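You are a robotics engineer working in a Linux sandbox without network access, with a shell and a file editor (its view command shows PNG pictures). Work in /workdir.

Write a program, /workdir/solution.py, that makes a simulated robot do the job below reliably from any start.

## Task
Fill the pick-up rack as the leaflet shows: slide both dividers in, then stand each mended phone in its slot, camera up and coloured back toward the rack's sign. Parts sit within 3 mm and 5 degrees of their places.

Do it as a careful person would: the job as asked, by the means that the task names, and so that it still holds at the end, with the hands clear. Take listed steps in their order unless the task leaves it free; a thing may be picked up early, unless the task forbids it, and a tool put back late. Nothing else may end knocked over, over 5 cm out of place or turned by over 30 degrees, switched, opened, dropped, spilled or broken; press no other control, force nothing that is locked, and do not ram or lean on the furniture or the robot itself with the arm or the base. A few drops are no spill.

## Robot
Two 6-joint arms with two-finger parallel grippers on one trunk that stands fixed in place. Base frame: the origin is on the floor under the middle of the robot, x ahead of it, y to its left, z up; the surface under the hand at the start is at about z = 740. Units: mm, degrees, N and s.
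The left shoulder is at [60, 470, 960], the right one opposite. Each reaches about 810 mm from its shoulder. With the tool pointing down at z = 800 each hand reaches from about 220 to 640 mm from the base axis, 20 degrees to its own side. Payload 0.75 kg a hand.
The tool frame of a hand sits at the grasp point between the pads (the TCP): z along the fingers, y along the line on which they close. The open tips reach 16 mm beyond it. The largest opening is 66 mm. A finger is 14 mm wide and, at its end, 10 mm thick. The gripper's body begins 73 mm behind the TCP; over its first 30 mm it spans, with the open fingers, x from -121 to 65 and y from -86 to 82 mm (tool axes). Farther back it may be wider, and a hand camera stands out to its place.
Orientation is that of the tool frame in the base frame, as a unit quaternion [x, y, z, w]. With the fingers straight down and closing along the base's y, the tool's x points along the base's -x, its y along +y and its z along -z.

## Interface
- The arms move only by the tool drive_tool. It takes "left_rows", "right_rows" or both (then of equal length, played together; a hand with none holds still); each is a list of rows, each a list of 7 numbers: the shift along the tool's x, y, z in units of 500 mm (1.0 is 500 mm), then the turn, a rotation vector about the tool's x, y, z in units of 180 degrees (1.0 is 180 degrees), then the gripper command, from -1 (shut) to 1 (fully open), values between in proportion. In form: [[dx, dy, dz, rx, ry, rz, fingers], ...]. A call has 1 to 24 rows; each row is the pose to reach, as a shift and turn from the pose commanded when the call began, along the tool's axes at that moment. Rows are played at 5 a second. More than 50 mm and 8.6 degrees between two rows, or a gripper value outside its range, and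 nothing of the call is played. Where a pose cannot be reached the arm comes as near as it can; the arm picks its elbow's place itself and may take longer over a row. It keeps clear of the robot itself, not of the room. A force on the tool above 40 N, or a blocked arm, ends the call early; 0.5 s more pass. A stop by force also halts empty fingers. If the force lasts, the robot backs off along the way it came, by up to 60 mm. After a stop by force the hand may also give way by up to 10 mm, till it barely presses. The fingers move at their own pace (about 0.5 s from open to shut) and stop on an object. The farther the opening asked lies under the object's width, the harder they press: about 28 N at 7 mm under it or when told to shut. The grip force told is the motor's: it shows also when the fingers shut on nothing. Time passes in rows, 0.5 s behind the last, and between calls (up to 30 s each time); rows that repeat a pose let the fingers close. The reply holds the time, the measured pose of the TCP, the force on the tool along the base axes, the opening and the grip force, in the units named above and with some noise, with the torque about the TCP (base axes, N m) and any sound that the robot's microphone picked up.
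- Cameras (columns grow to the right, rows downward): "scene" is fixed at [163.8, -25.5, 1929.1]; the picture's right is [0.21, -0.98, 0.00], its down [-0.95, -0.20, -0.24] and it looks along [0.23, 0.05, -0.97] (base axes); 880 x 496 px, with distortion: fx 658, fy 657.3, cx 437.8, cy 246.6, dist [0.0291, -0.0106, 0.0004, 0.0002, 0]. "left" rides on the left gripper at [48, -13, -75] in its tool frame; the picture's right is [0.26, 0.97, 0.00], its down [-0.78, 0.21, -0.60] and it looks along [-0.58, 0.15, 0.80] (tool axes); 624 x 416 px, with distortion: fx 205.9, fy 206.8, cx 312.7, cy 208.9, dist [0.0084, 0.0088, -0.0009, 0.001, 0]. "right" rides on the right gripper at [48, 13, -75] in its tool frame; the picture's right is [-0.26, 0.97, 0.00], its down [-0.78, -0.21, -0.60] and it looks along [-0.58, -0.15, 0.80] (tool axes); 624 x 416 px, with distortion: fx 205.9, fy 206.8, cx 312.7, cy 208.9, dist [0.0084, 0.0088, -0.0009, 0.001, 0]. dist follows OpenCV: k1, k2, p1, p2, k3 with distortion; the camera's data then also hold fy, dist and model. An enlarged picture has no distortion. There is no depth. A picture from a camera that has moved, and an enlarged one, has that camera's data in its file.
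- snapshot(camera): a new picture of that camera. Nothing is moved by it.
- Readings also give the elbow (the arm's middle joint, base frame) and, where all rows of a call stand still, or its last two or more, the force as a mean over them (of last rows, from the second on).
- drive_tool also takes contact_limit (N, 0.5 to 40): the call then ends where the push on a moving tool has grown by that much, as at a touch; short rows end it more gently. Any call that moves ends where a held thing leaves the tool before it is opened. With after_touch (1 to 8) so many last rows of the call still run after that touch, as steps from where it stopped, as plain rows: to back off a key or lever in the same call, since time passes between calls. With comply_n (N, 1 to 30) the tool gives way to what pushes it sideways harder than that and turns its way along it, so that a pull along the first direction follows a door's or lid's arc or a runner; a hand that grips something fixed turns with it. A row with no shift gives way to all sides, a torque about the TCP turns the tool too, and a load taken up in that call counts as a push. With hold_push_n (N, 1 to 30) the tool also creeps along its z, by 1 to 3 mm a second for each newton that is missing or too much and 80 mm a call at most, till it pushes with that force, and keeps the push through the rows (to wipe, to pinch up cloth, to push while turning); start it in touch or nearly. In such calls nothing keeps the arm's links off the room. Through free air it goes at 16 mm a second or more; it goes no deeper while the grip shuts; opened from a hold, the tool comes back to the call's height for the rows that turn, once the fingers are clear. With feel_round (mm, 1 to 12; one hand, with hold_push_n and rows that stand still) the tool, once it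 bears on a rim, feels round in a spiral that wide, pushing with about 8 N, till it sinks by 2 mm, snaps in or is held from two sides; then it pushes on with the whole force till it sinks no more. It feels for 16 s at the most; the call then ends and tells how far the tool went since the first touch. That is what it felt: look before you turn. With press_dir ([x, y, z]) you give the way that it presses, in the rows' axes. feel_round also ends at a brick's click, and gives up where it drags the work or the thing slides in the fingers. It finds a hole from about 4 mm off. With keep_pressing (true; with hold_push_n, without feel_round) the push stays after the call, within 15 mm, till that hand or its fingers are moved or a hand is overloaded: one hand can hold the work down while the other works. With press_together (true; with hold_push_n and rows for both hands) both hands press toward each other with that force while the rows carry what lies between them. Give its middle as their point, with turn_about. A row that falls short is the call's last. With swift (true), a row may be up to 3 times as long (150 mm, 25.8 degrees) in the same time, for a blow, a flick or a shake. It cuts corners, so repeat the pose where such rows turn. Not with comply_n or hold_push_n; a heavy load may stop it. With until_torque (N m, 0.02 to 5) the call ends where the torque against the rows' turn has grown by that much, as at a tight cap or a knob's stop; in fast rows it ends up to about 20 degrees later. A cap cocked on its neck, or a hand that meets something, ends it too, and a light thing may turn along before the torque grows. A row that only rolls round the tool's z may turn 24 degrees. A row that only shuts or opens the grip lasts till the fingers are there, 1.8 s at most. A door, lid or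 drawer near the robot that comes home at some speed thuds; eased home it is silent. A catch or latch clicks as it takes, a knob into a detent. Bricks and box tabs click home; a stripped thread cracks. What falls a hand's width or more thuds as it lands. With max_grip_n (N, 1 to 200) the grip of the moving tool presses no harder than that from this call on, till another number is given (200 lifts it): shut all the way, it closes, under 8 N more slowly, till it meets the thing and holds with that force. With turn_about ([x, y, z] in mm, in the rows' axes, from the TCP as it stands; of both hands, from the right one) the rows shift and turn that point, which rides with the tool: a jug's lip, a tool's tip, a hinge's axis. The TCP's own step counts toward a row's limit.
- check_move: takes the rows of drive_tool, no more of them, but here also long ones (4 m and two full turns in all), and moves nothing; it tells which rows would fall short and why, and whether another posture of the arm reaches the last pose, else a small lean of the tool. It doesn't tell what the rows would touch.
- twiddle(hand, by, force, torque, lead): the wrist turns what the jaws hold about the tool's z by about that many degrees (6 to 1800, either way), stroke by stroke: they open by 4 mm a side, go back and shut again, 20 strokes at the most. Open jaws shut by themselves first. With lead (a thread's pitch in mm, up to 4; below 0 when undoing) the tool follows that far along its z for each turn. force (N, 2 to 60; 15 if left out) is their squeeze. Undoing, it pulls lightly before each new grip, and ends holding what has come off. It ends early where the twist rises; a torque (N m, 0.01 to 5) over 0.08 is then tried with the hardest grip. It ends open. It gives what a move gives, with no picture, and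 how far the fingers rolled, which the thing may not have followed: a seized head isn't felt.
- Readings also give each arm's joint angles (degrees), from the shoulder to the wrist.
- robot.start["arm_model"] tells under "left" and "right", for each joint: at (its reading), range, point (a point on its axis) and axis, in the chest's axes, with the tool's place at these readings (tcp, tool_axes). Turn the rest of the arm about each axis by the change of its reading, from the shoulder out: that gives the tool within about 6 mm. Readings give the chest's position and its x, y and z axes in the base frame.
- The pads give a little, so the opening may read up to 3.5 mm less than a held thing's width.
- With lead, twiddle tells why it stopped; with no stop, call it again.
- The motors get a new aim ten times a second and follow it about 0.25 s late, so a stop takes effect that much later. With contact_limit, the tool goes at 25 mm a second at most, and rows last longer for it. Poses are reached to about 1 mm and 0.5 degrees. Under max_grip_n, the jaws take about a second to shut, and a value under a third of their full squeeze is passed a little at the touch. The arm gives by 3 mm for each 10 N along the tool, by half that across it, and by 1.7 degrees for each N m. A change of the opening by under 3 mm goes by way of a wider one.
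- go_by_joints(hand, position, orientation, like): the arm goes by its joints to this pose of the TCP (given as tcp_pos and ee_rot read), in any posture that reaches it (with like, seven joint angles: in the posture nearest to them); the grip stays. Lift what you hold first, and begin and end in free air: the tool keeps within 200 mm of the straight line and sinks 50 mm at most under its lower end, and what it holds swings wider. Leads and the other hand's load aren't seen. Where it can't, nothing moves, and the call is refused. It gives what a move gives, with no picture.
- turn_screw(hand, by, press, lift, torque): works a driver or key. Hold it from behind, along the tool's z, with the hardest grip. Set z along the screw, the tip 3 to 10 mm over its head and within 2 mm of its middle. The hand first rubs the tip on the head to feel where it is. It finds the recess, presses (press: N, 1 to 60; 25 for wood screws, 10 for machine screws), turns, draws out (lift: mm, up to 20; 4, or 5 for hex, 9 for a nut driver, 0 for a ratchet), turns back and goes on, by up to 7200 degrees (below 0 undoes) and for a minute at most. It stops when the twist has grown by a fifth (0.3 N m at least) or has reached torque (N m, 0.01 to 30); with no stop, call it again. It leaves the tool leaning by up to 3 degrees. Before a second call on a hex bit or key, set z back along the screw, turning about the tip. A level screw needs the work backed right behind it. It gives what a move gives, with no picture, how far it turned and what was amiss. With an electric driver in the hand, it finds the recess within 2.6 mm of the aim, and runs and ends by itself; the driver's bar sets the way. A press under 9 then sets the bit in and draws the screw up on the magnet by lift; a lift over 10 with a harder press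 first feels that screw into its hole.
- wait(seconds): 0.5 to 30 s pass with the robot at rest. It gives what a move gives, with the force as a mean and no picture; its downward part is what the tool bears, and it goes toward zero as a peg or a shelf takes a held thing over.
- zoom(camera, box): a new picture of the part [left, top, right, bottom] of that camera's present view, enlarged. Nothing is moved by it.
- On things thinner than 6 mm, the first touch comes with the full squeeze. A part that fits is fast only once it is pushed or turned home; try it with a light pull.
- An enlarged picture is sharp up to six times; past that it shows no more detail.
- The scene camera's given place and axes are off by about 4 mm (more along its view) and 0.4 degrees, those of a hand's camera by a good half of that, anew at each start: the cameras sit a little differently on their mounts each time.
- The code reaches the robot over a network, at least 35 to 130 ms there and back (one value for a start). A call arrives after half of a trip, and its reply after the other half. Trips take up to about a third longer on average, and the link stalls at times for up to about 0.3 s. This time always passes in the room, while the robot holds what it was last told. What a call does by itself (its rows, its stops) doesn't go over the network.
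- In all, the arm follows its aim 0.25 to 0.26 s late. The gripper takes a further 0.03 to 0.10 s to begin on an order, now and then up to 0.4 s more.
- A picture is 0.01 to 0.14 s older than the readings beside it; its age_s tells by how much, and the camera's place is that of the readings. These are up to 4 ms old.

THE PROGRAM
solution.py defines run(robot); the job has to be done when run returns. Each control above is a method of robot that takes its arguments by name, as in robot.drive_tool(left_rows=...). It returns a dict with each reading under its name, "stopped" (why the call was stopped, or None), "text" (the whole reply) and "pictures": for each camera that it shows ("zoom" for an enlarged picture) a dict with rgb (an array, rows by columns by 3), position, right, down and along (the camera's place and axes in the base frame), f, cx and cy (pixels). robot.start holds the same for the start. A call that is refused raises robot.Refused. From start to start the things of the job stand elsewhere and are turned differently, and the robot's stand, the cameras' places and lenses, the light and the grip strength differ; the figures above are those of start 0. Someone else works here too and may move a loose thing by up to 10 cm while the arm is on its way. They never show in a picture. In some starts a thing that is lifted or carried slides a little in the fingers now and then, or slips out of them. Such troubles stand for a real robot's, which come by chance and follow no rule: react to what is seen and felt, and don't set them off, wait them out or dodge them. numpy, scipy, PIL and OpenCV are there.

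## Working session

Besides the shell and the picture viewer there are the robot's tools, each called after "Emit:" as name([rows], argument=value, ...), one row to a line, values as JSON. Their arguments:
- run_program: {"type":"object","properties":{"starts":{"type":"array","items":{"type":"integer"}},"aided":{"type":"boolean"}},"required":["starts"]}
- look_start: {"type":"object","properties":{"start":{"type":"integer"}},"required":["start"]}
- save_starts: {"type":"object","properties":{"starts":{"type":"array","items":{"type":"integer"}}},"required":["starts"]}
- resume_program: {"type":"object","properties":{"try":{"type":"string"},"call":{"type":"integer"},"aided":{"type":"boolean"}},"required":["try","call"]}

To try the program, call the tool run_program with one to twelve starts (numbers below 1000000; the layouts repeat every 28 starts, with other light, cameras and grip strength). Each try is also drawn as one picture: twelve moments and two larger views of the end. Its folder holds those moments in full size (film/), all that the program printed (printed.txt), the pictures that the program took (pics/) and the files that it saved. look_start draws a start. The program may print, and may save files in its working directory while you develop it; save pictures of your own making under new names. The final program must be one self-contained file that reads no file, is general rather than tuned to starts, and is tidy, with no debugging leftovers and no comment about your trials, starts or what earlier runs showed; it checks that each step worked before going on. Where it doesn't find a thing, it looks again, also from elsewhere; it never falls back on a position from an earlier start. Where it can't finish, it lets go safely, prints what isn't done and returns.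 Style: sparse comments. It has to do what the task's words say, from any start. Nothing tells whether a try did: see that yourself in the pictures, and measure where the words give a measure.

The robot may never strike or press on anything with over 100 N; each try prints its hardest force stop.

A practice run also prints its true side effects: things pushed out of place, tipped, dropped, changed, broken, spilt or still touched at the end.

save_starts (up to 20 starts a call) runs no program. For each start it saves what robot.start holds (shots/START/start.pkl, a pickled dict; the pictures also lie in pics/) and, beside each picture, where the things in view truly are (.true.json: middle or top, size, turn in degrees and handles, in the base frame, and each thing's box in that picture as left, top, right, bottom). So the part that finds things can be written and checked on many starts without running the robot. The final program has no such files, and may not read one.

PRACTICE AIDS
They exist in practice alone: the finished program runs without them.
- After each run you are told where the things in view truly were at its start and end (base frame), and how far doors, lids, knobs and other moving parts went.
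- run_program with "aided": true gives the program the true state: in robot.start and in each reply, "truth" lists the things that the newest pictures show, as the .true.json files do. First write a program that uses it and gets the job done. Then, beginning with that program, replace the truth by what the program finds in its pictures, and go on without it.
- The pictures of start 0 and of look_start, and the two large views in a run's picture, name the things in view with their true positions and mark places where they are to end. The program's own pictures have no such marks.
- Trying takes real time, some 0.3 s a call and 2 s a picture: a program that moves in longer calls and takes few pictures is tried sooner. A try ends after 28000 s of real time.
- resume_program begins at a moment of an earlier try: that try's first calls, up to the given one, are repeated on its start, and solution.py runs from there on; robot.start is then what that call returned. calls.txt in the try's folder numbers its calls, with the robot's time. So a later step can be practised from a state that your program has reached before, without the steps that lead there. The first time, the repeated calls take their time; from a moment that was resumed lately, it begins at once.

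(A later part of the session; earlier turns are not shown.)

```bash
cd /workdir/dev; cat p6_control.py p5_scene.py
```

```text
# ---------------------------------------------------------------- moving and looking


class Trouble(Exception):
    """A step did not work."""


class Arm:
    """Joint angles q are as read; poses are true ones, as far as the calibration knows."""

    def __init__(self, side, start):
        self.side, self.errors = side, np.zeros(9)
        self.take(start)
        self.mount = self.lens = inv(forward(side, self.q)) @ View(start["pictures"][side]).told
        self.aim, self.opening = self.q.copy(), OPEN
        self.load = self.grasp = self.seized = None
        self.drags, self.askew = [6.0], 0
        self.lag = np.c_[[0, 1.55, 0.3, 0, 0, 0], [0.19, 1.15, 0.46, 0.2, 0.24, 0.22], [0, 1.1, 0, 0.35, 0.27, 0]]
        self.doubt = np.array([np.diag([0.1, 0.02, 0.05])] * 6)

    def take(self, reply):
        self.told_angles = list(reply[self.side + "_joint angles"])
        self.q = np.delete(self.told_angles, 2) * MIRROR[self.side]
        self.width, self.upward_force = reply[self.side + "_gripper_width"], reply[self.side + "_wrist_force"][2]

    def stretched(self):
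        """With the elbow nearly straight, the joints' friction alone can read as a force that stops a move."""
        return self.q[2] < 56

    def holds(self, grasp):
        return abs(self.width - grasp.width + 0.8) < min(4.5, 0.45 * grasp.width)

    def tool(self, q=None, errors=None):
        errors = self.errors if errors is None else errors
        T = forward(self.side, (self.q if q is None else q) + errors[..., :6])
        T[..., :3, 3] += errors[..., 6:]
        return T

    def joints(self, T):
        return inverse(self.side, shift(*-self.errors[6:]) @ T) - self.errors[:6]

    def load_pose(self):
        return self.tool() @ inv(self.grasp.G)

    def bones(self, q):
        elbow, wrist, T = links(self.side, q + self.errors[:6])
        chain = np.stack([(SHOULDER[self.side] + elbow) / 2, elbow, wrist, T[..., :3, 3] - 140 * T[..., :3, 2]], -2)
        return chain + self.errors[6:]

    def aims(self, path):
        """Commands that lead each joint by what its friction and sag will hold it back."""
        at, aim, way, out = self.q.copy(), self.aim.copy(), np.zeros(6), []
        for q in path:
            moves = abs(q - at) > 0.09
            way = np.where(moves, np.sign(q - at), way)
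            aim = np.where(moves, q - (self.lag * lag_terms(q, way)).sum(1), aim)
            at = np.where(moves, q, at)
            out.append(aim)
        return np.array(out), way

    def at_ease(self, share):
        """A command that holds the arm where it is, without pushing against friction or what it touches."""
        neutral = self.q - (self.lag * lag_terms(self.q, np.zeros(6))).sum(1)
        return neutral + np.clip(self.aim - neutral, -share * self.lag[:, 1], share * self.lag[:, 1])

    def learn_lag(self, before, way):
        for j, terms in enumerate(lag_terms(self.q, way)):
            self.doubt[j] += np.diag([0.001, 0.0002, 0.0001]) * (1 + min(abs(self.q - before).max(), 30) / 3)
            surprise = np.clip(self.q[j] - self.aim[j] - terms @ self.lag[j], -1.2, 1.2)
            if way[j] and (abs(self.q[j] - before[j]) > 0.15 or surprise * way[j] < 0):
                gain = self.doubt[j] @ terms / (terms @ self.doubt[j] @ terms + 0.06)
                self.lag[j] += gain * surprise
                self.lag[j, 1] = np.clip(self.lag[j, 1], 0, 2.5)
                self.doubt[j] -= np.outer(gain, terms @ self.doubt[j])


def lag_terms(q, way):
    """For each joint an offset, friction against its way, and sag under the weight that it bears."""
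    angles = np.radians([q[1] + BEND, q[1] + q[2], q[3], q[4]])
    (upper, fore, roll, bend), cosines = np.sin(angles), np.cos(angles)
    weight = np.array([0, upper + 0.85 * fore - 1.4, 0, -fore * roll * bend,
                       fore * cosines[2] * cosines[3] + cosines[1] * bend, 0])
    return np.c_[np.ones(6), -way * (1 + weight * [0, 0.5, 0, 0, 0, 0]), weight]


def row_lengths(side, path):
    """How many rows at full speed each leg of a path of joint angles takes."""
    T = forward(side, path)
    cosine = (np.einsum("nij,nij->n", T[1:, :3, :3], T[:-1, :3, :3]) - 1) / 2
    return np.max([np.linalg.norm(np.diff(T[:, :3, 3], axis=0), axis=1) / 47,
                   np.degrees(np.arccos(cosine.clip(-1, 1))) / 8.2, abs(np.diff(path, axis=0)).max(1) / 12], 0)


def split_legs(path, extra):
    return np.vstack([path[:1]] + [np.linspace(a, b, int(n) + 2)[1:] for a, b, n in zip(path, path[1:], extra)])


def subdivide(path, step):
    return split_legs(path, abs(np.diff(path, axis=0)).max(1) / step)


class Calibration:
    """Joint zeros, base shifts and the scene camera's mount, fitted to each arm's sightings of one thing."""

    PARTS = {"left": np.arange(9), "right": np.arange(9, 18), "scene": np.arange(18, 24)}
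    PRIOR = np.array(([1, 0.5, 0.5, 3, 2, 3, 3, 3, 3] * 2) + [4, 4, 6, 0.4, 0.4, 0.4]) ** -2.0

    def __init__(self, arms):
        self.arms, self.values, self.marks = arms, np.zeros(24), {}
        self.covariance = np.diag(1 / self.PRIOR)

    def camera(self, view, values=None):
        values = self.values[None, self.PARTS[view.camera]] if values is None else values
        if view.camera == "scene":
            return view.told @ np.array([twist(v) for v in values])
        return self.arms[view.camera].tool(view.q, values) @ self.arms[view.camera].lens

    def slopes(self, view, before, after):
        """The twist of before @ camera @ after, and how it changes with the camera's values."""
        part = self.PARTS[view.camera]
        trials = self.values[part] + np.vstack([0 * part, 0.01 * np.eye(len(part))])
        r = untwist(before @ self.camera(view, trials) @ after)
        return r[0], (r[1:] - r[0]).T / 0.01

    def doubt(self, view):
        """Root of the spread of a camera's pose, in its own frame."""
        J, part = self.slopes(view, inv(view.T), np.eye(4))[1], self.PARTS[view.camera]
        rest = [0.1, 0.01] if view.camera == "scene" else [1.0, 0.4]
        return np.linalg.cholesky(J @ self.covariance[np.ix_(part, part)] @ J.T + np.diag(np.repeat(rest, 3) ** 2))

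    def begin(self, arm, thing, view, fit):
        self.values[self.PARTS[arm.side]] = 0
        self.marks[arm.side] = SimpleNamespace(pose=view.T @ fit.M, level=thing.solid is RACK, sightings=[])
        self.add(arm, view, fit)

    def add(self, arm, view, fit):
        mark, far = self.marks[arm.side], view.camera == "scene"
        own = [0.2] * 3 + [0.05] * 3 if mark.level else [0.3] * 3 + ([4, 4, 0.3] if far else [0.7, 1.2, 0.2])
        ray = pose(rot(np.degrees(np.cross([0, 0, 1], unit(fit.M[:3, 3])))))
        seen = [0.5, 0.5, 6 if mark.level else 15, 0.03, 0.03, 0.03] if far else [0.8] * 3 + [0.2] * 3
        root = spread((inv(fit.M) @ ray, seen), (np.eye(4), own))
        mark.sightings.append((view, fit.M, inv(root @ root.T + 4 * inv(fit.information + 1e-3 * np.eye(6)))))
        self.solve()
        view.T = self.camera(view)[0]

    def solve(self):
        marks = list(self.marks.values())
        for tolerance in 1e4, 300, 40, 20, 20:
            H = np.diag(np.r_[self.PRIOR, np.zeros(6 * len(marks))])
            pull = np.r_[-self.PRIOR * self.values, np.zeros(6 * len(marks))]
            for k, mark in enumerate(marks):
                own = np.arange(24 + 6 * k, 30 + 6 * k)
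                if mark.level:
                    H[own[2:5], own[2:5]] += 30
                    pull[own[2:5]] += 30 * untwist(inv(mark.pose) @ levelled(mark.pose))[2:5]
                for view, M, weight in mark.sightings:
                    r, J = self.slopes(view, inv(mark.pose), M)
                    J, index = np.c_[J, -np.eye(6)], np.r_[self.PARTS[view.camera], own]
                    weight = weight / (1 + r @ weight @ r / tolerance)
                    H[np.ix_(index, index)] += J.T @ weight @ J
                    pull[index] -= J.T @ weight @ r
            step = np.linalg.solve(H, pull)
            self.values += step[:24]
            for mark, d in zip(marks, step[24:].reshape(-1, 6)):
                mark.pose = mark.pose @ twist(d)
        self.covariance = inv(H)[:24, :24]
        for side, arm in self.arms.items():
            arm.errors = self.values[self.PARTS[side]]


class Rig:
    """The robot's arms and cameras."""

    def __init__(self, robot):
        self.robot = robot
        self.arms = {side: Arm(side, robot.start) for side in SIDES}
        self.left, self.right = self.arms.values()
        self.calibration = Calibration(self.arms)
        self.cameras = {name: View(picture) for name, picture in robot.start["pictures"].items()}
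        self.gain = np.float32(1)

    def send(self, arm, aims):
        """Plays commands as rows; True if they were stopped."""
        path = np.vstack([arm.aim, aims])
        aims = split_legs(path, row_lengths(arm.side, path) / 1.03)[1:]
        return any(self.play(arm, chunk) for chunk in np.array_split(aims, (len(aims) - 1) // 22 + 1))

    def play(self, arm, aims):
        base = inv(forward(arm.side, arm.aim))
        fingers = float(np.clip(2 * arm.opening / OPEN - 1, -1, 1))
        rows = [[*(untwist(base @ T) / ([500] * 3 + [180] * 3)).tolist(), fingers] for T in forward(arm.side, aims)]
        try:
            reply = self.robot.drive_tool(**{arm.side + "_rows": rows})
        except self.robot.Refused as refusal:
            raise Trouble(f"a move was refused: {refusal}")
        for each in self.arms.values():
            each.take(reply)
        arm.aim = aims[-1].copy()
        if reply["stopped"]:
            self.anchor(arm)
        if arm.load and not arm.holds(arm.grasp):
            thing, arm.load = arm.load, None
            raise Trouble(f"the {thing.name} has left the {arm.side} hand")
        return reply["stopped"]

    def anchor(self, arm):
        """Rows count from the commanded pose, which is unknown at first and after a stop. This sets it anew."""
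        arm.aim = arm.at_ease(0)
        T = forward(arm.side, arm.aim)
        try:
            arm.take(self.robot.go_by_joints(hand=arm.side, position=T[:3, 3].tolist(), like=arm.told_angles,
                                             orientation=Rotation.from_matrix(T[:3, :3]).as_quat().tolist()))
        except self.robot.Refused:
            arm.aim = arm.q.copy()

    def drive(self, arm, path, speed=1.0, free=True):
        """Follows joint angles, easing in and out; True if it was stopped."""
        before = arm.q.copy()
        fine = subdivide(np.vstack([arm.q, path]), 0.4)
        aims, way = arm.aims(fine[1:])
        done = np.cumsum(row_lengths(arm.side, fine))
        asked = np.cumsum(row_lengths(arm.side, np.vstack([arm.aim, aims])))
        picks, i = [], -1
        while i < len(aims) - 1:
            at, led = (done[i], asked[i]) if picks else (0, 0)
            step = min(speed, 0.35 + 0.8 * at, 0.12 + 0.55 * (done[-1] - at))
            i = max(i + 1, min(np.searchsorted(done, at + step), np.searchsorted(asked, led + 1)) - 1)
            picks.append(i)
        stopped = self.send(arm, aims[picks])
        if free and not stopped:
            arm.learn_lag(before, way)
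        return stopped

    def line(self, arm, T, speed=0.5, free=True):
        """A straight move; free says that nothing is touched on the way."""
        for attempt in range(5):
            start = arm.tool()
            count = int(max(np.divide(apart(start, T), (5, 2)))) + 1
            path = arm.joints(np.array([between(start, T, (k + 1) / count) for k in range(count)]))
            if (path < LOWEST - [5, 5, 10, 5, 9, 5]).any() or (path > HIGHEST + [5, 4, 8, 5, 4, 5]).any() or \
                    abs(np.diff(path, axis=0, prepend=arm.q[None])).max() > 40:
                raise Trouble(f"the {arm.side} arm cannot get there in a straight line")
            if not self.drive(arm, path, speed, free):
                break
            if attempt == 4 or not arm.stretched():
                raise Trouble(f"the {arm.side} hand has met something")
        if free and start[2, 3] - T[2, 3] > 8:
            arm.drags = arm.drags[-5:] + [arm.upward_force]

    def settle(self, arm, T, miss, run_up=None, speed=0.4, free=True, tries=6):
        """Goes to a pose till miss() is under 1. Friction is most alike if it comes from run_up each time."""
        for attempt in range(tries):
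            if miss() < 1 + 0.12 * attempt:
                return True
            if run_up is not None and attempt in (2, 4):
                self.line(arm, run_up, speed, free)
            self.line(arm, T, speed, free)
        return miss() < 2

    def grip(self, arm, opening, ease=False):
        if opening != arm.opening:
            arm.opening = opening
            for _ in range(3):
                if not self.send(arm, np.array([arm.at_ease(0.3) if ease else arm.aim] * 2)):
                    break

    def zoom(self, camera, points, margin=12):
        """An enlarged picture of these points."""
        full, arm = self.cameras[camera], self.arms.get(camera)
        if arm:
            full.T = arm.tool() @ arm.mount
        u = np.clip(full.project(points), 0, full.size)
        middle = (u.max(0) + u.min(0)) / 2
        half = np.maximum((u.max(0) - u.min(0)) / 2 + margin, full.size / 12)
        corners = np.r_[np.maximum(middle - half, 0), np.minimum(middle + half, full.size)]
        picture = self.robot.zoom(camera=camera, box=[int(c) for c in corners])["pictures"]["zoom"]
        view = View(picture, np.float32(1) if arm else self.gain)
        view.camera = camera
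        if arm:
            view.q = arm.q
            view.blockers = [(fingers_solid(arm.width, 0.6), inv(arm.lens))]
        view.T = self.calibration.camera(view)[0]
        return view


# ---------------------------------------------------------------- searching the table

AREA = box(200, 830, -640, 640, TABLE, TABLE)
CELL, LEVEL = 2.5, TABLE + 15


class TopView:
    """A picture laid flat on the table; rows run along x and columns along y."""

    def __init__(self, view):
        self.view, self.corner = view, AREA[0, :2]
        cells = np.indices(((AREA[-1] - AREA[0])[:2] / CELL).astype(int)).transpose(1, 2, 0)
        self.points = np.dstack([self.corner + cells * CELL, np.full(cells.shape[:2], LEVEL)])
        P = apply(inv(view.T), self.points)
        u = view.pixels(P)
        self.seen = view.inside(u, 0) & (P[..., 2] > 0) & ~view.hidden(P)
        self.image = view.sample(u, cv2.GaussianBlur(view.image, (0, 0), 0.6))
        self.tones = tone(self.image)

    def white_balance(self):
        """The gains that give the table its usual colour."""
        green = self.seen & (self.tones[..., 0] < -0.08) & (abs(self.tones[..., 1]) < 0.35)
        return (COLOURS["table"] / np.median(self.image[green], 0)).astype(np.float32)

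    def likeness(self, *names):
        far = np.min([unlike(self.tones, tone(COLOURS[name]), 1.2 if name == "white" else 0.45) for name in names], 0)
        return np.where(self.seen, 1 / (1 + (far / 0.9) ** 2), 0)

    def cells(self, points):
        eye = self.view.T[:3, 3]
        flat = eye + (points - eye) * ((LEVEL - eye[2]) / (points[..., 2:] - eye[2]))
        return (flat[..., :2] - self.corner) / CELL

    def shape(self, points, size=None, origin=(0, 0)):
        hull = cv2.convexHull(np.rint((self.cells(points) - origin)[:, ::-1] * 16).astype(np.int32))
        mask = np.zeros(size or self.seen.shape, np.uint8)
        return cv2.fillConvexPoly(mask, hull, 255, cv2.LINE_AA, 4).astype(np.float32) / 255

    def match(self, likeness, points, stances, count, near=None):
        """Poses at which the outline of these points is filled with a colour that its surroundings lack."""
        middle = np.array([480.0, -150.0]) if near is None else near
        centre, low = (middle - self.corner) / CELL, np.zeros(2, int)
        reach = int(abs(self.cells(apply(shift(*middle) @ np.array(stances), points)) - centre).max()) + 5
        if near is not None:
            low = np.maximum(centre - reach - 10, 0).astype(int)
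            likeness = likeness[low[0]:low[0] + 2 * reach + 20, low[1]:low[1] + 2 * reach + 20]
        size = [next_fast_len(n + reach, True) for n in likeness.shape]
        spectrum = rfft2(np.float32(likeness), size)
        scores = []
        for stance in stances:
            inner = self.shape(apply(shift(*middle) @ stance, points), (2 * reach + 1,) * 2, centre - reach)
            ring = cv2.dilate(inner, cv2.getStructuringElement(cv2.MORPH_ELLIPSE, (7, 7))) - inner
            kernel = rfft2((inner / inner.sum() - ring / ring.sum())[::-1, ::-1], size)
            scores.append(irfft2(spectrum * kernel, size)[reach:, reach:][:likeness.shape[0], :likeness.shape[1]])
        best, which = np.max(scores, 0), np.argmax(scores, 0)
        if near is not None:
            best[np.hypot(*(np.indices(best.shape).T + low - centre).T) > 8] = -1
        found = []
        for _ in range(count):
            at = np.unravel_index(best.argmax(), best.shape)
            found.append((best[at], shift(*(self.corner + (low + at) * CELL)) @ stances[which[at]]))
            outline = self.shape(apply(found[-1][1], points), best.shape, low)
            best[cv2.dilate(outline, np.ones((13, 13))) > 0] = -1
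        return found


def stances(height, step, span=360, R=np.eye(3)):
    return [pose(rz(yaw) @ R, (0, 0, height)) for yaw in np.arange(0, span, step)]


def face_of(view, M):
    """The face that a phone shows, at two pixels to the mm, with its y down the rows."""
    y, x = np.mgrid[-60:60.1:0.5, -27:27.1:0.5]
    P = apply(M, np.dstack([x, y, np.full(x.shape, 3.9 * np.sign(aspect(M)))]))
    u = view.pixels(P)
    return view.sample(u), view.inside(u, 0) & ~view.hidden(P)


def camera_end(view, M):
    """Above zero where the lenses and the flash lie at the +y end."""
    face, seen = face_of(view, M)
    seen &= aspect(M) > 0.3
    grey = cv2.GaussianBlur(np.log(face.mean(2) + 25), (0, 0), 1.0)
    marks = np.clip(abs(grey - cv2.GaussianBlur(grey, (0, 0), 5)) - 0.02, 0, 0.25) * seen
    return np.log((marks[-90:-8, 8:66].mean() + 0.001) / (marks[8:90, -66:-8].mean() + 0.001))


def plainness(view, M):
    """Near 1 on the smooth middle of a phone, near 0 on print."""
    face, seen = (part[80:160, 14:-14] for part in face_of(view, M))
    grey, seen = np.log(face.mean(2) + 25), minimum_filter(seen, 41)
    marks = abs(cv2.GaussianBlur(grey, (0, 0), 2) - cv2.GaussianBlur(grey, (0, 0), 8))
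    return 1 / (1 + (marks[seen].mean() / 0.02) ** 2) if seen.any() else 0.6
```

```bash
cd /workdir/dev; cat p7_plan.py p3_arm.py; cat dbg.py; cat replay.py; cat t86.py
```

```text
# ---------------------------------------------------------------- grasps and paths

Grasp = namedtuple("Grasp", "G width opening cost final", defaults=[False])
STANDOFF, BONE = 70.0, 42.0
TIPS = box(PAD_X - 5, PAD_X + 5, -34, 34, TIP, TIP)[::2]
SOLES = box(-6, PAD_X + 5, -40, 40, TIP, TIP)[::2]
HEELS = np.array([(x, side * y, TIP) for x in (PAD_X - 5, PAD_X + 5) for side in (-1, 1) for y in (38, 43)])
PADS = shift(PAD_X, 0, TIP - 6)


def flat_grasp(angle, x, y, flip, cost=0.0):
    """Across a phone's thickness, with the fingertips at x, y; angle 0 comes from the camera end."""
    return Grasp(pose(rz(angle) @ rx(90) @ rz(flip), (x, y, 0)) @ shift(-PAD_X, 0, -TIP), 8.0, 32.0, cost)


def edge_grasp(angle, y, flip, cost=0.0):
    """Across a phone's width; angle 0 comes from the camera end, 90 from the back."""
    return Grasp(pose(rx(90 + angle) @ rz(90 + flip), (0, y, 0)) @ shift(-PAD_X, 0, 9 - TIP), 59.0, OPEN, cost)


RELAYS = [flat_grasp(angle * side, x * side, y, flip, cost) for angle, x, y, cost, sides in (
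    (180, 0, -22, 0.5, [1]), (180, 0, -38, 1.5, [1]), (0, 0, 26, 2, [1]), (0, 0, 38, 3, [1]),
    (150, -3, -24, 1, [1, -1]), (125, -5, -32, 1.5, [1, -1]), (90, 0, -32, 2, [1, -1]), (90, 0, 0, 1.5, [1, -1]),
    (90, 0, 32, 3, [1, -1]), (55, -5, 32, 3, [1, -1])) for side in sides for flip in (0, 180)]
FINALS = [flat_grasp(angle, -0.25 * angle, y, flip, abs(angle) / 10 + cost) for angle in range(-70, 71, 10)
          for y, cost in ((38, 0), (47, 3), (51, 8)) for flip in (0, 180)]
FINALS += [edge_grasp(angle, 46, flip, 20 + abs(angle) / 10) for angle in range(-40, 41, 10) for flip in (0, 180)]
TAKES = RELAYS + [grasp._replace(final=True) for grasp in FINALS]
TAKE_COSTS = np.array([8 + grasp.cost for grasp in TAKES])
DIVIDER_GRASPS = [Grasp(pose(rx(180 + angle) @ rz(90 + flip), (0, 21, 83 + abs(angle) / 10)) @ shift(-PAD_X, 0, -TIP),
                        3.0, 26.0, abs(angle) / 10 + max(angle, 0) / 10 + cost, True)
                  for angle in range(-60, 61, 10) for flip, cost in ((0, 6), (180, 0))]
WALL_GRASPS = [Grasp(pose(ry(180 + angle) @ rz(flip), (x, 0, abs(angle) / 12 - 10)) @ shift(-PAD_X, 0, -TIP),
                     12.2, 30.0, abs(angle) / 10 + abs(x) / 20)
               for angle in range(-30, 31, 15) for x in (0, -70, 70) for flip in (0, 180)]
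TOP_OPTIONS = np.array(list(product(*(np.unique(np.outer([1, -1], values)) for values in (
    (0, 10, 20, 30, 40, 47, 53), (0, 14, 28, 42, 49), (0, 4, 8, 13))), (0, 180))))
TOP_FRAMES = np.array([pose(ry(roll)) @ edge_grasp(90 + tilt, y, flip).G for tilt, y, roll, flip in TOP_OPTIONS])


def bite(G):
    """How far down a lying phone's sides the higher fingertip reaches."""
    depth = 4 + np.sign(G[..., 2:3, 2]) * apply(G, TIPS)[..., 2]
    return depth.reshape(*G.shape[:-2], 2, 2).max(-2).min(-1)


def top_grasps(T):
    """Grasps across the width of a lying phone that keep the fingertips off what it lies on."""
    G = pose(ry(0 if T[2, 2] > 0 else 180)) @ TOP_FRAMES
    tilt, y, roll, _ = TOP_OPTIONS.T
    bottom = T[2, 3] + T[2, 1] * G[:, 1, 3] - 4 - 30 * abs(T[2, 0])
    floor = bottom - np.clip(bottom - TABLE - 4, -0.4, 5.5)
    tool = T @ G
    deeper = np.minimum((floor - apply(tool, SOLES)[..., 2].min(1)) / np.minimum(tool[:, 2, 2], -0.1), 3)
    G[:, :3, 3] += deeper[:, None] * G[:, :3, 2]
    cost = (tilt / 18) ** 2 + (y / 14) ** 2 + abs(roll) / 2 + 2 * np.clip(7.5 - bite(G), 0, 9)
    return [Grasp(G[k], 59.0, OPEN, cost[k]) for k in np.flatnonzero((bite(G) > 3.8) & (tool[:, 2, 2] < -0.4))]


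def squared(G):
    """Shut fingers bring a thing to their middle and turn it flat against their pads."""
    axis = np.round(G[:3, 1]) @ G[:3, :3]
    turn = PADS @ pose(rot(np.degrees(np.cross(axis, [0, 1, 0])))) @ inv(PADS)
    held = turn @ inv(G)
    held[1, 3] = 0
    return inv(held)


def hand_gap(solid, T, opening, spare=8):
    """Room between a solid and a hand at these poses; the hand's body is given more to spare."""
    hand = hand_model(round(opening))
    return np.minimum(solid.distance(apply(T, hand.fingers)).min(-1),
                      solid.distance(apply(T, hand.body)).min(-1) - spare)


def overlap(solid, grasp):
    """How far back from a grasp the fingers are clear of the thing, whatever their opening."""
    back = np.arange(0, STANDOFF, 2)
    T = grasp.G @ np.array([shift(z=-d) for d in back])
    gap = solid.distance(apply(T, hand_model(round(grasp.width / 2)).fingers)).min(-1)
    return back[gap < 4].max(initial=0) + 2


def meeting_costs(giver, wanted):
    """What it costs to pass a phone on to each wanted one of TAKES; infinite where the hands have no room."""
    gap = np.zeros(len(TAKES))
    for opening in {taker.opening for taker in TAKES}:
        group = np.flatnonzero(wanted & [taker.opening == opening for taker in TAKES])
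        gap[group] = np.inf
        for back in 0, 30, 60:
            T = inv(giver.G) @ np.array([taker.G for taker in TAKES])[group]
            for mine, theirs, where in (giver.opening, opening, T), (opening, giver.opening, inv(T)):
                room = hand_gap(hand_model(round(mine)).solid, where @ shift(z=-back), theirs)
                gap[group] = np.minimum(gap[group], room)
            group = group[gap[group] > 6]
    return np.where(gap > 6, TAKE_COSTS + np.clip(16 - gap, 0, 10) / 2, np.inf)


@lru_cache(None)
def relay_table():
    return np.array([meeting_costs(giver, np.ones(len(TAKES), bool)) for giver in RELAYS])


def costs_to_go(final_costs):
    """For each giving hand, the cost from each of TAKES in the other hand to a phone that is seated."""
    count = len(RELAYS)
    in_left, in_right = np.full(len(TAKES), np.inf), np.r_[np.full(count, np.inf), final_costs]
    for _ in range(2):
        in_left[:count] = (relay_table() + in_right).min(1)
        in_right[:count] = (relay_table() + in_left).min(1)
    return {"left": in_right, "right": in_left}


def bone_points(bones):
    share = np.linspace(0, 1, 8)[:, None]
    return (bones[..., :-1, None, :] * (1 - share) + bones[..., 1:, None, :] * share).reshape(*bones.shape[:-2], -1, 3)


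def arm_pieces(arm, q=None, opening=None):
    q = arm.q if q is None else q
    ball = box(-1, 1, -1, 1, -1, 1) * 0.8 * BONE
    bones = arm.bones(q)
    hand = hand_model(round(arm.width if opening is None else opening))
    return [apply(arm.tool(q), piece) for piece in hand.solid.corners] + \
        [np.vstack([a + ball, b + ball]) for a, b in zip(bones[:-1], bones[1:])]


def arm_gap(world, arm, q, opening, grasp=None, load=None, spare=8):
    T = arm.tool(q)
    gap = np.minimum(hand_gap(world, T, opening, spare), world.distance(bone_points(arm.bones(q))).min(-1) - BONE)
    if load:
        gap = np.minimum(gap, world.distance(apply(T @ inv(grasp.G), load.hull_points)).min(-1))
    return gap


def duration(a, b):
    return (abs(b - a) / [5, 5, 6, 9, 8, 9]).max(-1) + 0.02 * abs(b - a).sum(-1)


def way_points(arm, ends, rng):
    """Postures above and behind both ends of a move, and random ones between those."""
    nodes = list(ends)
    for T in arm.tool(ends):
        out = unit((T[:3, 3] - SHOULDER[arm.side]) * [1, 1, 0])
        for up, back, pitch in product((0, 45, 100, 170), (0, 60, 140), (0, 15, 35)):
            nodes.append(arm.joints(pose(rot(np.cross(out, [0, 0, pitch])) @ T[:3, :3],
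                                         T[:3, 3] - back * out + [0, 0, up])))
    a, b = np.array(nodes)[rng.integers(len(nodes), size=(2, 80))]
    nodes = np.vstack([nodes[2:], a + rng.random((80, 6)) * (b - a)])
    return nodes[np.isfinite(strain(nodes))]


def shortest_route(nodes, cost, clear):
    """From the first node to the second. Only the legs of promising routes are checked."""
    checked = set()
    while len(checked) < 600:
        length, previous = dijkstra(cost, indices=1, return_predecessors=True)
        if not np.isfinite(length[0]):
            break
        route = [0]
        while route[-1] != 1:
            route.append(previous[route[-1]])
        fresh = [leg for leg in map(frozenset, zip(route, route[1:])) if leg not in checked]
        if not fresh:
            return nodes[route[1:]]
        checked.add(fresh[0])
        i, j = fresh[0]
        q = subdivide(nodes[[i, j]], 1.5)
        if not (clear(q[::5]).all() and clear(q).all()):
            cost[i, j] = cost[j, i] = np.inf
    return None


def find_path(world, arm, goal, safe_area, rng):
    """Joint angles from where the arm is to the goal, clear of the world. A load keeps over the safe area."""
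    def gaps(q):
        return arm_gap(world, arm, q, max(arm.width, arm.opening), arm.grasp, arm.load)

    def clear(q):
        away = np.linalg.norm(arm.tool(q)[:, None, :3, 3] - end_places, axis=2) + abs(q[:, None] - ends).max(2)
        return gaps(q) > np.minimum(margin, (np.minimum(end_gaps - 1.5, 0.7 * end_gaps) + 0.1 * away).min(1))

    ends = np.array([arm.q, goal])
    end_gaps, end_places = gaps(ends), arm.tool(ends)[:, :3, 3]
    for margin in 25, 25, 20, 15:
        nodes = way_points(arm, ends, rng)
        nodes = np.vstack([ends, nodes[clear(nodes)]])
        cost = duration(nodes[:, None], nodes) + 1
        if arm.load:
            at = (arm.tool((nodes[:, None] + nodes) / 2) @ inv(arm.grasp.G))[..., :3, 3]
            cost *= 1 + safe_area.distance(at).clip(0) / 40
        route = shortest_route(nodes, cost, clear)
        if route is not None:
            return route
    raise Trouble(f"no clear way for the {arm.side} arm")


# ---------------------------------------------------------------- arm geometry

SIDES = ("left", "right")
SHOULDER = {"left": np.array([60.0, 470, 960]), "right": np.array([60.0, -470, 960])}
MIRROR = {"left": np.array([-1, 1, 1, -1, 1, -1]), "right": np.ones(6)}
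UPPER, FORE, HAND, BEND = 305.94, 300.0, 199.7, 11.31


def turns(axis, angles):
    a = np.radians(angles)
    i, j = (axis + 1) % 3, (axis + 2) % 3
    R = np.zeros(np.shape(a) + (3, 3))
    R[..., axis, axis] = 1
    R[..., i, i] = R[..., j, j] = np.cos(a)
    R[..., j, i], R[..., i, j] = np.sin(a), -np.sin(a)
    return R


def links(side, q):
    """Elbow, wrist and tool pose for rows of six joint angles."""
    base = turns(2, q[..., 0])
    elbow = SHOULDER[side] + UPPER * (base @ turns(1, q[..., 1] + BEND))[..., 2]
    fore = base @ turns(1, q[..., 1] + q[..., 2])
    wrist = elbow + FORE * fore[..., 2]
    T = np.zeros(q.shape[:-1] + (4, 4))
    T[..., :3, :3] = fore @ turns(2, q[..., 3]) @ turns(1, q[..., 4]) @ turns(2, q[..., 5])
    T[..., :3, 3] = wrist + HAND * T[..., :3, 2]
    T[..., 3, 3] = 1
    return elbow, wrist, T


def forward(side, q):
    return links(side, q)[2]


def inverse(side, T):
    """Joint angles with the wrist bent forward; out of reach, the elbow comes out straight."""
    w = T[..., :3, 3] - HAND * T[..., :3, 2] - SHOULDER[side]
    d = np.linalg.norm(w, axis=-1)
    elbow = np.arccos(np.clip((d * d - UPPER ** 2 - FORE ** 2) / (2 * UPPER * FORE), -1, 1))
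    lean = np.arccos(w[..., 2] / d) - np.arctan2(FORE * np.sin(elbow), UPPER + FORE * np.cos(elbow))
    swing = np.arctan2(w[..., 1], w[..., 0])
    fore = turns(2, np.degrees(swing)) @ turns(1, np.degrees(lean + elbow))
    M = fore.swapaxes(-1, -2) @ T[..., :3, :3]
    q = [swing, lean, elbow, np.arctan2(M[..., 1, 2], M[..., 0, 2]), np.arccos(np.clip(M[..., 2, 2], -1, 1)),
         np.arctan2(M[..., 2, 1], -M[..., 2, 0])]
    return np.degrees(np.stack(q, -1)) + [0, -BEND, BEND, 0, 0, 0]


LOWEST, HIGHEST = np.array([-120, -95, 24, -168, 14, -169]), np.array([120, 68, 165, 168, 121, 169])
OPEN, PAD_X, TIP = 66.0, 3.5, 16.2
RAILS = [np.array([(x, y, z) for y, xs in ((0, (-38, 33)), (end, (-22, 22))) for x in xs for z in (-100, -73)])
         for end in (-82, 82)]
BODY = [box(33, 66, -29, 29, -97, -69), box(-41, 33, -24, 24, -130, -83), box(-120, -41, -32, 32, -140, -90),
        box(-38, 38, -42, 42, -165, -130)]
Hand = namedtuple("Hand", "solid fingers body")


@lru_cache(None)
def hand_model(opening):
    levels = (PAD_X - 6, PAD_X + 6, 3.5, TIP), (-27, 27, 28, -46), (-24, 24, 29, -73)
    tips, roots = ([np.array([(level[i], side * (opening / 2 + k * level[2]), level[3])
                              for i in (0, 1) for k in (0, 1) for level in pair]) for side in (-1, 1)]
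                   for pair in (levels[:2], levels[1:]))
    body = [lattice(piece, 30) for piece in roots + BODY] + [lattice(piece, (12, 40, 30)) for piece in RAILS]
    return Hand(Solid(tips + roots + RAILS + BODY), np.vstack([lattice(piece, (20, 30, 9)) for piece in tips]),
                np.vstack(body))


def strain(q):
    """How awkward postures are; infinite beyond the joints' ranges."""
    room = np.minimum(q - LOWEST, HIGHEST - q)
    cost = (np.clip(1 - room / [20, 9, 36, 25, 16, 25], 0, 1) ** 2) @ [3, 5, 50, 3, 4, 3]
    return np.where((room >= 0).all(-1), cost, np.inf)


# ================================================================ development only
import pickle, time, sys, traceback
np.set_printoptions(suppress=True, linewidth=200, precision=1)
DBG = SimpleNamespace(truth={}, log=[], n=0, calls=0, robot=None, t0=time.time(), last=None, save=True, job=None, rest={}, held=lambda: [a.load.colour + ' mended phone' for a in (DBG.job.arms if DBG.job else []) if a.load])
def _truth(thing, T=None):
    T = thing.pose if T is None else T
    if thing.solid is RACK: t = DBG.truth.get('pick-up rack'); z = 740
    elif thing.solid is PHONE: t = DBG.truth.get(thing.colour + ' mended phone'); z = t and t[0]['centre'][2]
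    else: t = DBG.truth.get('rack divider')
    if not t or T is None: return ''
    mid = apply(T, [0, 0, 48.5 if thing.solid is RACK else 52 if thing.solid is DIVIDER else 0])
    t = min(t, key=lambda a: np.linalg.norm(mid - a['centre']))
    return 'err %s yaw %.1f (tilt %.0f/%.0f)' % (mid - t['centre'], wrap(heading(T) - t['yaw']), np.degrees(np.arccos(min(1, abs(T[2, 2])))), t['tilt'])
class Spy:
    def __init__(s, r): s.r = r; s.start = r.start; s.Refused = r.Refused; s.take(r.start)
    def take(s, reply):
        new = {}
        for t in reply.get('truth') or []: new.setdefault(t['name'], []).append(t)
        for k, v in new.items():
            old = DBG.rest.setdefault(k, v)
            if k != 'rack divider' and 'mailer' not in k and k not in DBG.held() and np.linalg.norm(np.subtract(old[0]['centre'], v[0]['centre'])) + abs(wrap(old[0]['yaw'] - v[0]['yaw'])) * (v[0]['tilt'] < 45) > 3.5:
                print('  MOVED c%d' % DBG.calls, k, old[0]['centre'], old[0]['yaw'], '->', v[0]['centre'], v[0]['yaw'], 'tilt', v[0]['tilt']); DBG.rest[k] = v
            elif k in DBG.held(): DBG.rest[k] = v
        DBG.truth.update(new)
        if 'right_tcp_pos' in reply: DBG.last = reply
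        return reply
    def __getattr__(s, name):
        def call(**k):
            DBG.calls += 1
            r = s.take(getattr(s.r, name)(**k))
            if r.get('stopped'): print('  STOPPED', DBG.calls, r['stopped'])
            if name == 'drive_tool':
                DBG.log.append(dict(call=DBG.calls, args=k, reply={a: b for a, b in r.items() if a != 'pictures'}))
                if 'ound' in r['text'] or 'short' in r['text']: print('  TEXT', DBG.calls, [l for l in r['text'].split('\n') if 'ound' in l or 'short' in l])
            return r
        return call
def _draw(view, items, name):
    im = np.ascontiguousarray(np.clip(view.image[:, :, ::-1], 0, 255).astype(np.uint8))
    for solid, M, col in items:
        for p in view.edge_points(solid, M, 6)[1]: cv2.circle(im, tuple((p * 8).astype(int).tolist()), 7, col, -1, cv2.LINE_AA, 3)
    cv2.imwrite(name, im, [cv2.IMWRITE_JPEG_QUALITY, 88])
def _wrapfit(f, rack):
    def g(view, *a):
        fit = f(view, *a); solid, guess = (RACK, a[0]) if rack else a[:2]
        DBG.n += 1
        DBG.fit = 'f%03d' % DBG.n
        if DBG.save:
            _draw(view, [(solid, guess, (255, 0, 0)), (solid, fit.M, (0, 0, 255))], 'f%03d_c%03d.jpg' % (DBG.n, DBG.calls))
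        kind = 'R' if rack else 'P' if solid is PHONE else 'D' if solid is DIVIDER else solid.corners
        DBG.log.append(dict(call=DBG.calls, n=DBG.n, kind=kind, args=a if rack else a[1:], fit=tuple(fit), T=view.T, told=view.told, q=view.q, camera=view.camera,
                            gain=view.gain, f=view.f, c=view.c, blockers=[('R' if s is RACK else s.corners, M) for s, M in view.blockers]))
        return fit
    return g
fit_outline, fit_rack = _wrapfit(fit_outline, False), _wrapfit(fit_rack, True)
_vi = View.__init__
def _vinit(s, picture, gain=np.float32(1)): _vi(s, picture, gain); s.gain = gain
View.__init__ = _vinit
_fit = Bench.fit
def _bfit(s, thing, view, T, root):
    fit = _fit(s, thing, view, T, root)
    x = ' plain %.2f end %.2f' % (plainness(view, fit.M), camera_end(view, fit.M)) if thing.solid is PHONE and thing.seat is None and thing not in [a.load for a in s.rig.arms.values()] else ''
    col = '' if thing.solid is RACK else ' col %.1f' % unlike(tone(view.colour_of(thing.solid, fit.M)), tone(COLOURS[thing.colour]))
    print('  %s c%d %s %s q %.2f n %d%s%s d %s %s' % (DBG.fit, DBG.calls, view.camera, thing.name, fit.quality, fit.points, col, x, untwist(inv(T) @ view.T @ fit.M), _truth(thing, view.T @ fit.M)))
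    return fit
Bench.fit = _bfit
def _trace(cls, name, after=None):
    f = getattr(cls, name)
    def g(s, *a, **k):
        c = DBG.calls
        if not after: print(' >', name, c, 't', DBG.last['t'], *[getattr(x, 'name', getattr(x, 'side', '')) for x in a])
        r = f(s, *a, **k)
        if after: after(s, c, r, *a, **k)
        return r
    setattr(cls, name, g)
def _line(s, c, r, arm, T, *a, **k):
    print('    line c%d' % DBG.calls, arm.side, 'off', untwist(inv(T) @ arm.tool()), 'F', np.array(DBG.last[arm.side + '_wrist_force']), 'w', arm.width, *([] if not (arm.load and arm.grasp.final and DBG.job) else ['foot', DBG.job.foot_error(arm.load, DBG.job.over(arm.load, (0, 0, 0))).mean(0)]))
def _go(s, c, r, arm, T, *a, **k):
    print('    go c%d-%d' % (c, DBG.calls), arm.side, 'at', T[:3, 3], 'q', arm.q.round(), 'off', untwist(inv(T) @ arm.tool()), 'w', arm.width)
def _grip(s, c, r, arm, o, *a, **k): print('    grip c%d' % DBG.calls, arm.side, o, 'w', arm.width, DBG.last[arm.side + '_grip_force'])
_trace(Rig, 'line', _line); _trace(Rig, 'grip', _grip)
if 'Job' in globals():
    _trace(Job, 'go', _go)
    _ji = Job.__init__
    def _jinit(s, r): _ji(s, r); DBG.job = s
    Job.__init__ = _jinit
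    def _check(s, c, r, thing, view):
        x = ''
        T = DBG.truth.get('pick-up rack'); t = DBG.truth.get('rack divider' if thing.solid is DIVIDER else thing.colour + ' mended phone')
        if T and t:
            R = pose(rz(T[0]['yaw']), [*T[0]['centre'][:2], 740]); want = apply(thing.place, [0, 0, 52 * (thing.solid is DIVIDER)])
            t = min(t, key=lambda a: np.linalg.norm(apply(inv(R), a['centre']) - want)); x = 'TRUE %s tilt %s' % (apply(inv(R), t['centre']) - want, t['tilt'])
        mid = [0, 0, 52 * (thing.solid is DIVIDER)]
        print('  CHECK' if r else '  UNSEEN', thing.name, apply(thing.seat, mid) - apply(thing.place, mid), '%.1f mm %.1f deg' % thing.error(), x)
    _trace(Job, 'check', _check)
    def _co(s, c, r, arm, thing, grasp, look): print('  HOLD', arm.side, 'wide' if grasp.width > 20 else 'flat', 'final' if grasp.final else '', 'tip', apply(arm.grasp.G, [PAD_X, 0, TIP]), 'dir', arm.grasp.G[:3, 2] * 10, 'q', arm.q.round())
    _trace(Job, 'close_on', _co)
    for _n in 'drag draw_rack_near calibrate put_back pick hand_over insert seat straighten search recover review show'.split():
        if hasattr(Job, _n): _trace(Job, _n)
_run = run if 'run' in globals() else None
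def run(robot):
    out = sys.stdout; sys.stdout = open('dbg.txt', 'w', 1)
    try: (experiment if 'experiment' in globals() else _run)(Spy(robot))
    except Exception: traceback.print_exc(file=sys.stdout)
    finally:
        sys.stdout.close(); sys.stdout = out
        print(''.join([l for l in open('dbg.txt') if not l.startswith(' ')][-14:]), end='')
        print('calls', DBG.calls, 'real', round(time.time() - DBG.t0), 'sim', DBG.last['t'])
        pickle.dump(DBG.log, open('log.pkl', 'wb'))
from dv import *
import json,glob,pickle
_pics={}
def entries(d): return [e for e in pickle.load(open(f'/workdir/runs/{d}/log.pkl','rb')) if 'fit' in e]
def view_of(d,e):
    if d not in _pics: _pics[d]=[(f[:-5],json.load(open(f))) for f in glob.glob(f"/workdir/runs/{d}/pics/*_zoom.json")]
    f,j=min(_pics[d],key=lambda p:abs(p[1]['f']-e['f'])+abs(p[1]['cx']-e['c'][0])+abs(e['told'][:3,3]-p[1]['position']).sum()+1e-4*abs(int(p[0].split('/')[-1].split('_')[0])-e['call'])); j=dict(j)
    assert abs(j['f']-e['f'])<.2
    j['rgb']=cv2.imread(f+'.png')[:,:,::-1]
    v=View(j,e['gain']); v.T=e['T']; v.q=e['q']; v.camera=e['camera']
    v.blockers=[(RACK if isinstance(s,str) else Solid(s),M) for s,M in e['blockers']]
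    return v
def solid_of(e): return {'R':RACK,'P':PHONE,'D':DIVIDER}[e['kind']] if isinstance(e['kind'],str) else Solid(e['kind'])
def refit(v,e): return fit_rack(v,*e['args']) if solid_of(e) is RACK else fit_outline(v,solid_of(e),*e['args'])
if __name__=='__main__':
    import sys
    d=sys.argv[1]; ims=[]
    for e in entries(d):
        if str(e['n']) in sys.argv[2:]:
            v=view_of(d,e); f=refit(v,e); s=solid_of(e)
            print(e['n'],'old %.2f new %.2f'%(e['fit'][1],f.quality),'col %.1f'%unlike(tone(v.colour_of(s,f.M)),tone(e['args'][-1])) if s is not RACK else '',untwist(inv(e['args'][0])@f.M),'sd',np.sqrt(np.diag(inv(f.information+1e-4*np.eye(6)))))
            im=draw(v,[(s,e['args'][0],(255,0,0)),(s,f.M,(0,0,255))],1); cv2.putText(im,str(e['n']),(5,20),0,.7,(0,0,255),2); ims.append(im)
    mont(ims,'/workdir/pics/m.png',3,600)
import re,sys,glob,json,numpy as np
np.set_printoptions(suppress=True,precision=1,linewidth=200)
for d in sorted(glob.glob(f'/workdir/runs/{sys.argv[1]}_start*')):
    E=[];cam=None;last={};n=0;bad=0
    for l in open(d+'/dbg.txt'):
        w=l.split()
        if len(w)>3 and w[0][0]=='f' and w[0][1:].isdigit(): cam=w[2]
        if l.startswith(' > straighten'):
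            n+=1; bad+= w[5] in last and np.linalg.norm(last[w[5]][1][:2])<1.9
        if w and w[0]=='CHECK' and w[2]=='phone' and 'TRUE' in l:
            a,b=[np.array(x.split(),float) for x in re.findall(r'\[([^\]]*)\]',l)]
            last[w[1]]=(a,b); E.append((cam=='scene',*(a-b)[:2]))
    E=np.array(E); S=E[E[:,0]==1,1:]; H=E[E[:,0]==0,1:]
    j=json.load(open(d+'/pics/000_scene.json'))
    print(d.split('/')[-1],'scene n',len(S),'med',np.median(S,0),'p90',np.percentile(abs(S),90,axis=0),'| hand n',len(H),np.round(np.mean(H,0),1) if len(H) else '',np.round(np.std(H,0),1) if len(H) else '','| straighten',n,'needless',bad,'| worst end %.1f'%max(np.linalg.norm(b[:2]) for a,b in last.values()))
```

```bash
cd /workdir/dev; python3 t86.py 021; ls ../runs | tail -15; for s in 28 34 36 39; do echo == $s; grep -E 'CHECK' ../runs/021_start$s/dbg.txt | tac | awk '!seen[$2]++' | tac; done
```

```text
021_start28 scene n 67 med [0.2 1.2] p90 [2.1 2.2] | hand n 0   | straighten 3 needless 1 | worst end 3.0
021_start29 scene n 57 med [-0.2 -0.2] p90 [0.8 0.8] | hand n 0   | straighten 3 needless 0 | worst end 1.6
021_start30 scene n 49 med [0.1 0.6] p90 [0.6 1.4] | hand n 0   | straighten 2 needless 0 | worst end 2.0
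021_start32 scene n 50 med [0.2 0.7] p90 [66.5 38.2] | hand n 1 [0.1 1.9] [0. 0.] | straighten 2 needless 0 | worst end 94.4
021_start33 scene n 99 med [0.  2.5] p90 [0.7 3. ] | hand n 1 [-0.2  1.2] [0. 0.] | straighten 8 needless 5 | worst end 2.3
021_start34 scene n 67 med [0.3 0.3] p90 [1.  0.9] | hand n 0   | straighten 3 needless 0 | worst end 3.6
021_start36 scene n 66 med [0.1 0.4] p90 [1.5 0.9] | hand n 0   | straighten 5 needless 1 | worst end 3.0
021_start37 scene n 52 med [0.  0.5] p90 [1.1 1. ] | hand n 2 [-0.1  0.2] [0.5 0.2] | straighten 4 needless 0 | worst end 1.5
021_start38 scene n 41 med [-0.3 -1.2] p90 [1.2 5.6] | hand n 6 [ 49.6 -62.6] [111.  140.2] | straighten 20 needless 10 | worst end 479.5
021_start39 scene n 240 med [-0.8 -2.5] p90 [2.6 3.8] | hand n 4 [ 0.9 -0.4] [0.4 0.7] | straighten 28 needless 12 | worst end 3.5
021_start40 scene n 45 med [0.4 0.1] p90 [0.8 0.6] | hand n 0   | straighten 0 needless 0 | worst end 2.1
021_start41 scene n 51 med [ 0.2 -0.2] p90 [0.6 0.7] | hand n 0   | straighten 2 needless 1 | worst end 2.6
020_start0
020_start11
020_start8
021_start28
021_start29
021_start30
021_start32
021_start33
021_start34
021_start36
021_start37
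021_start38
021_start39
021_start40
021_start41
== 28
  CHECK right divider [-0.2 -0.7  0.7] 1.0 mm 0.1 deg TRUE [ 0.3 -0.3  0. ] tilt 0
  CHECK left divider [-0.1  0.2  0.5] 0.5 mm 0.1 deg TRUE [ 0.1 -0.7  0. ] tilt 0
  CHECK white phone [ 1.  2. -0.] 2.2 mm 0.1 deg TRUE [ 0.8 -0.2 -0.5] tilt 90
  CHECK blue phone [ 0.1  1.1 -0. ] 1.1 mm 0.2 deg TRUE [-2.  -0.1 -0.5] tilt 90
  CHECK orange phone [ 1.3 -0.5  0. ] 1.3 mm 0.1 deg TRUE [ 0.9 -0.7 -0.5] tilt 90
  CHECK green phone [ 0.2  0.  -0. ] 0.2 mm 0.1 deg TRUE [ 0.6 -2.2 -0.5] tilt 90
  CHECK pink phone [ 0.8 -0.6  0. ] 1.0 mm 0.2 deg TRUE [-0.1 -2.2 -0.5] tilt 90
  CHECK black phone [-0.2  0.9 -0. ] 0.9 mm 0.2 deg TRUE [-1.1  0.9 -0.5] tilt 90
  CHECK red phone [ 0.8 -0.4  0. ] 0.9 mm 0.1 deg TRUE [ 1.7 -2.5 -0.5] tilt 90
  CHECK yellow phone [-0.6  0.2 -0. ] 0.6 mm 0.0 deg TRUE [ 0.7 -1.6 -0.5] tilt 90
  CHECK purple phone [-1.2  0.  -0. ] 1.2 mm 0.1 deg TRUE [-0.4 -0.7 -0.5] tilt 90
== 34
  CHECK left divider [ 0.1 -0.7 -0.1] 0.7 mm 0.3 deg TRUE [0.7 0.6 0. ] tilt 0
  CHECK right divider [ 0.7 -0.2  0.6] 1.0 mm 0.5 deg TRUE [-0.7 -0.6  0. ] tilt 0
  CHECK white phone [-0.1 -0.3 -0. ] 0.3 mm 0.0 deg TRUE [-0.  -0.9 -0.5] tilt 90
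  CHECK blue phone [-0.1 -0.8 -0. ] 0.8 mm 0.1 deg TRUE [ 0.6 -1.  -0.5] tilt 90
  CHECK orange phone [ 0.5 -1.4 -0. ] 1.5 mm 0.1 deg TRUE [ 1.3 -1.  -0.5] tilt 90
  CHECK green phone [1.6 0.6 0. ] 1.8 mm 0.4 deg TRUE [ 2.3  0.2 -0.5] tilt 90
  CHECK pink phone [-0.6  0.5  0. ] 0.8 mm 0.0 deg TRUE [-0.   1.  -0.5] tilt 90
  CHECK black phone [-0.2  1.3  0. ] 1.3 mm 0.1 deg TRUE [ 0.6  1.9 -0.5] tilt 90
  CHECK red phone [-0.9 -0.7 -0. ] 1.2 mm 0.1 deg TRUE [-0.2 -1.9 -0.5] tilt 90
  CHECK yellow phone [0.2 1.  0. ] 1.1 mm 0.1 deg TRUE [ 1.4  1.  -0.5] tilt 90
  CHECK purple phone [0.9 1.9 0. ] 2.1 mm 0.1 deg TRUE [ 1.9  3.  -0.5] tilt 90
== 36
  CHECK right divider [ 0.4 -0.4  0.4] 0.6 mm 0.3 deg TRUE [0.7 1.2 0. ] tilt 0
  CHECK left divider [ 0.2  0.6 -0.3] 0.7 mm 0.2 deg TRUE [0.3 0.8 0. ] tilt 0
  CHECK white phone [ 0.7  0.7 -0. ] 1.0 mm 0.1 deg TRUE [ 1.   0.3 -0.5] tilt 90
  CHECK blue phone [-0.7  0.4 -0. ] 0.8 mm 0.1 deg TRUE [-0.8  0.2 -0.5] tilt 90
  CHECK orange phone [-0.6 -0.3  0. ] 0.7 mm 0.2 deg TRUE [-2.  -0.6 -0.5] tilt 90
  CHECK green phone [-2.1 -0.5  0. ] 2.1 mm 0.1 deg TRUE [-1.8 -0.1 -0.5] tilt 90
  CHECK pink phone [-0.7  0.6 -0. ] 0.9 mm 0.0 deg TRUE [-0.   0.  -0.5] tilt 90
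  CHECK black phone [ 1.5 -0.2  0. ] 1.5 mm 0.1 deg TRUE [ 1.  -0.5 -0.5] tilt 90
  CHECK red phone [-1.3  1.1 -0. ] 1.7 mm 0.1 deg TRUE [-0.8  1.1 -0.5] tilt 90
  CHECK yellow phone [-0.7 -0.2  0. ] 0.7 mm 0.0 deg TRUE [-0.8 -1.4 -0.5] tilt 90
  CHECK purple phone [-1.8 -0.3  0. ] 1.8 mm 0.1 deg TRUE [-2.6 -1.4 -0.5] tilt 90
== 39
  CHECK right divider [-0.4 -0.3 -0.5] 0.7 mm 0.4 deg TRUE [ 0.1 -0.5  0. ] tilt 0
  CHECK left divider [-0.3  0.   0.1] 0.3 mm 0.5 deg TRUE [-0.1  0.5  0. ] tilt 0
  CHECK white phone [-0.7 -1.6  0. ] 1.7 mm 0.1 deg TRUE [-0.   0.8 -0.5] tilt 90
  CHECK blue phone [ 0.5 -1.5  0. ] 1.6 mm 0.1 deg TRUE [ 1.5  0.8 -0.5] tilt 90
  CHECK orange phone [-0.  -1.4  0. ] 1.4 mm 0.1 deg TRUE [ 1.8  1.5 -0.5] tilt 90
  CHECK green phone [ 0.2 -1.3  0. ] 1.4 mm 0.1 deg TRUE [ 0.2  1.5 -0.5] tilt 90
  CHECK pink phone [-0.  -2.5  0. ] 2.5 mm 0.2 deg TRUE [ 1.   0.3 -0.5] tilt 90
  CHECK black phone [ 1.2 -1.4  0. ] 1.9 mm 0.2 deg TRUE [ 3.2  1.5 -0.5] tilt 90
  CHECK red phone [ 0.2 -2.1  0. ] 2.1 mm 0.3 deg TRUE [ 0.6  1.3 -0.5] tilt 90
  CHECK yellow phone [ 1.4  1.6 -0. ] 2.1 mm 0.1 deg TRUE [ 1.  -2.2 -0.5] tilt 90
  CHECK purple phone [-0.3 -2.4  0. ] 2.4 mm 0.2 deg TRUE [ 0.7  0.4 -0.5] tilt 90
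```

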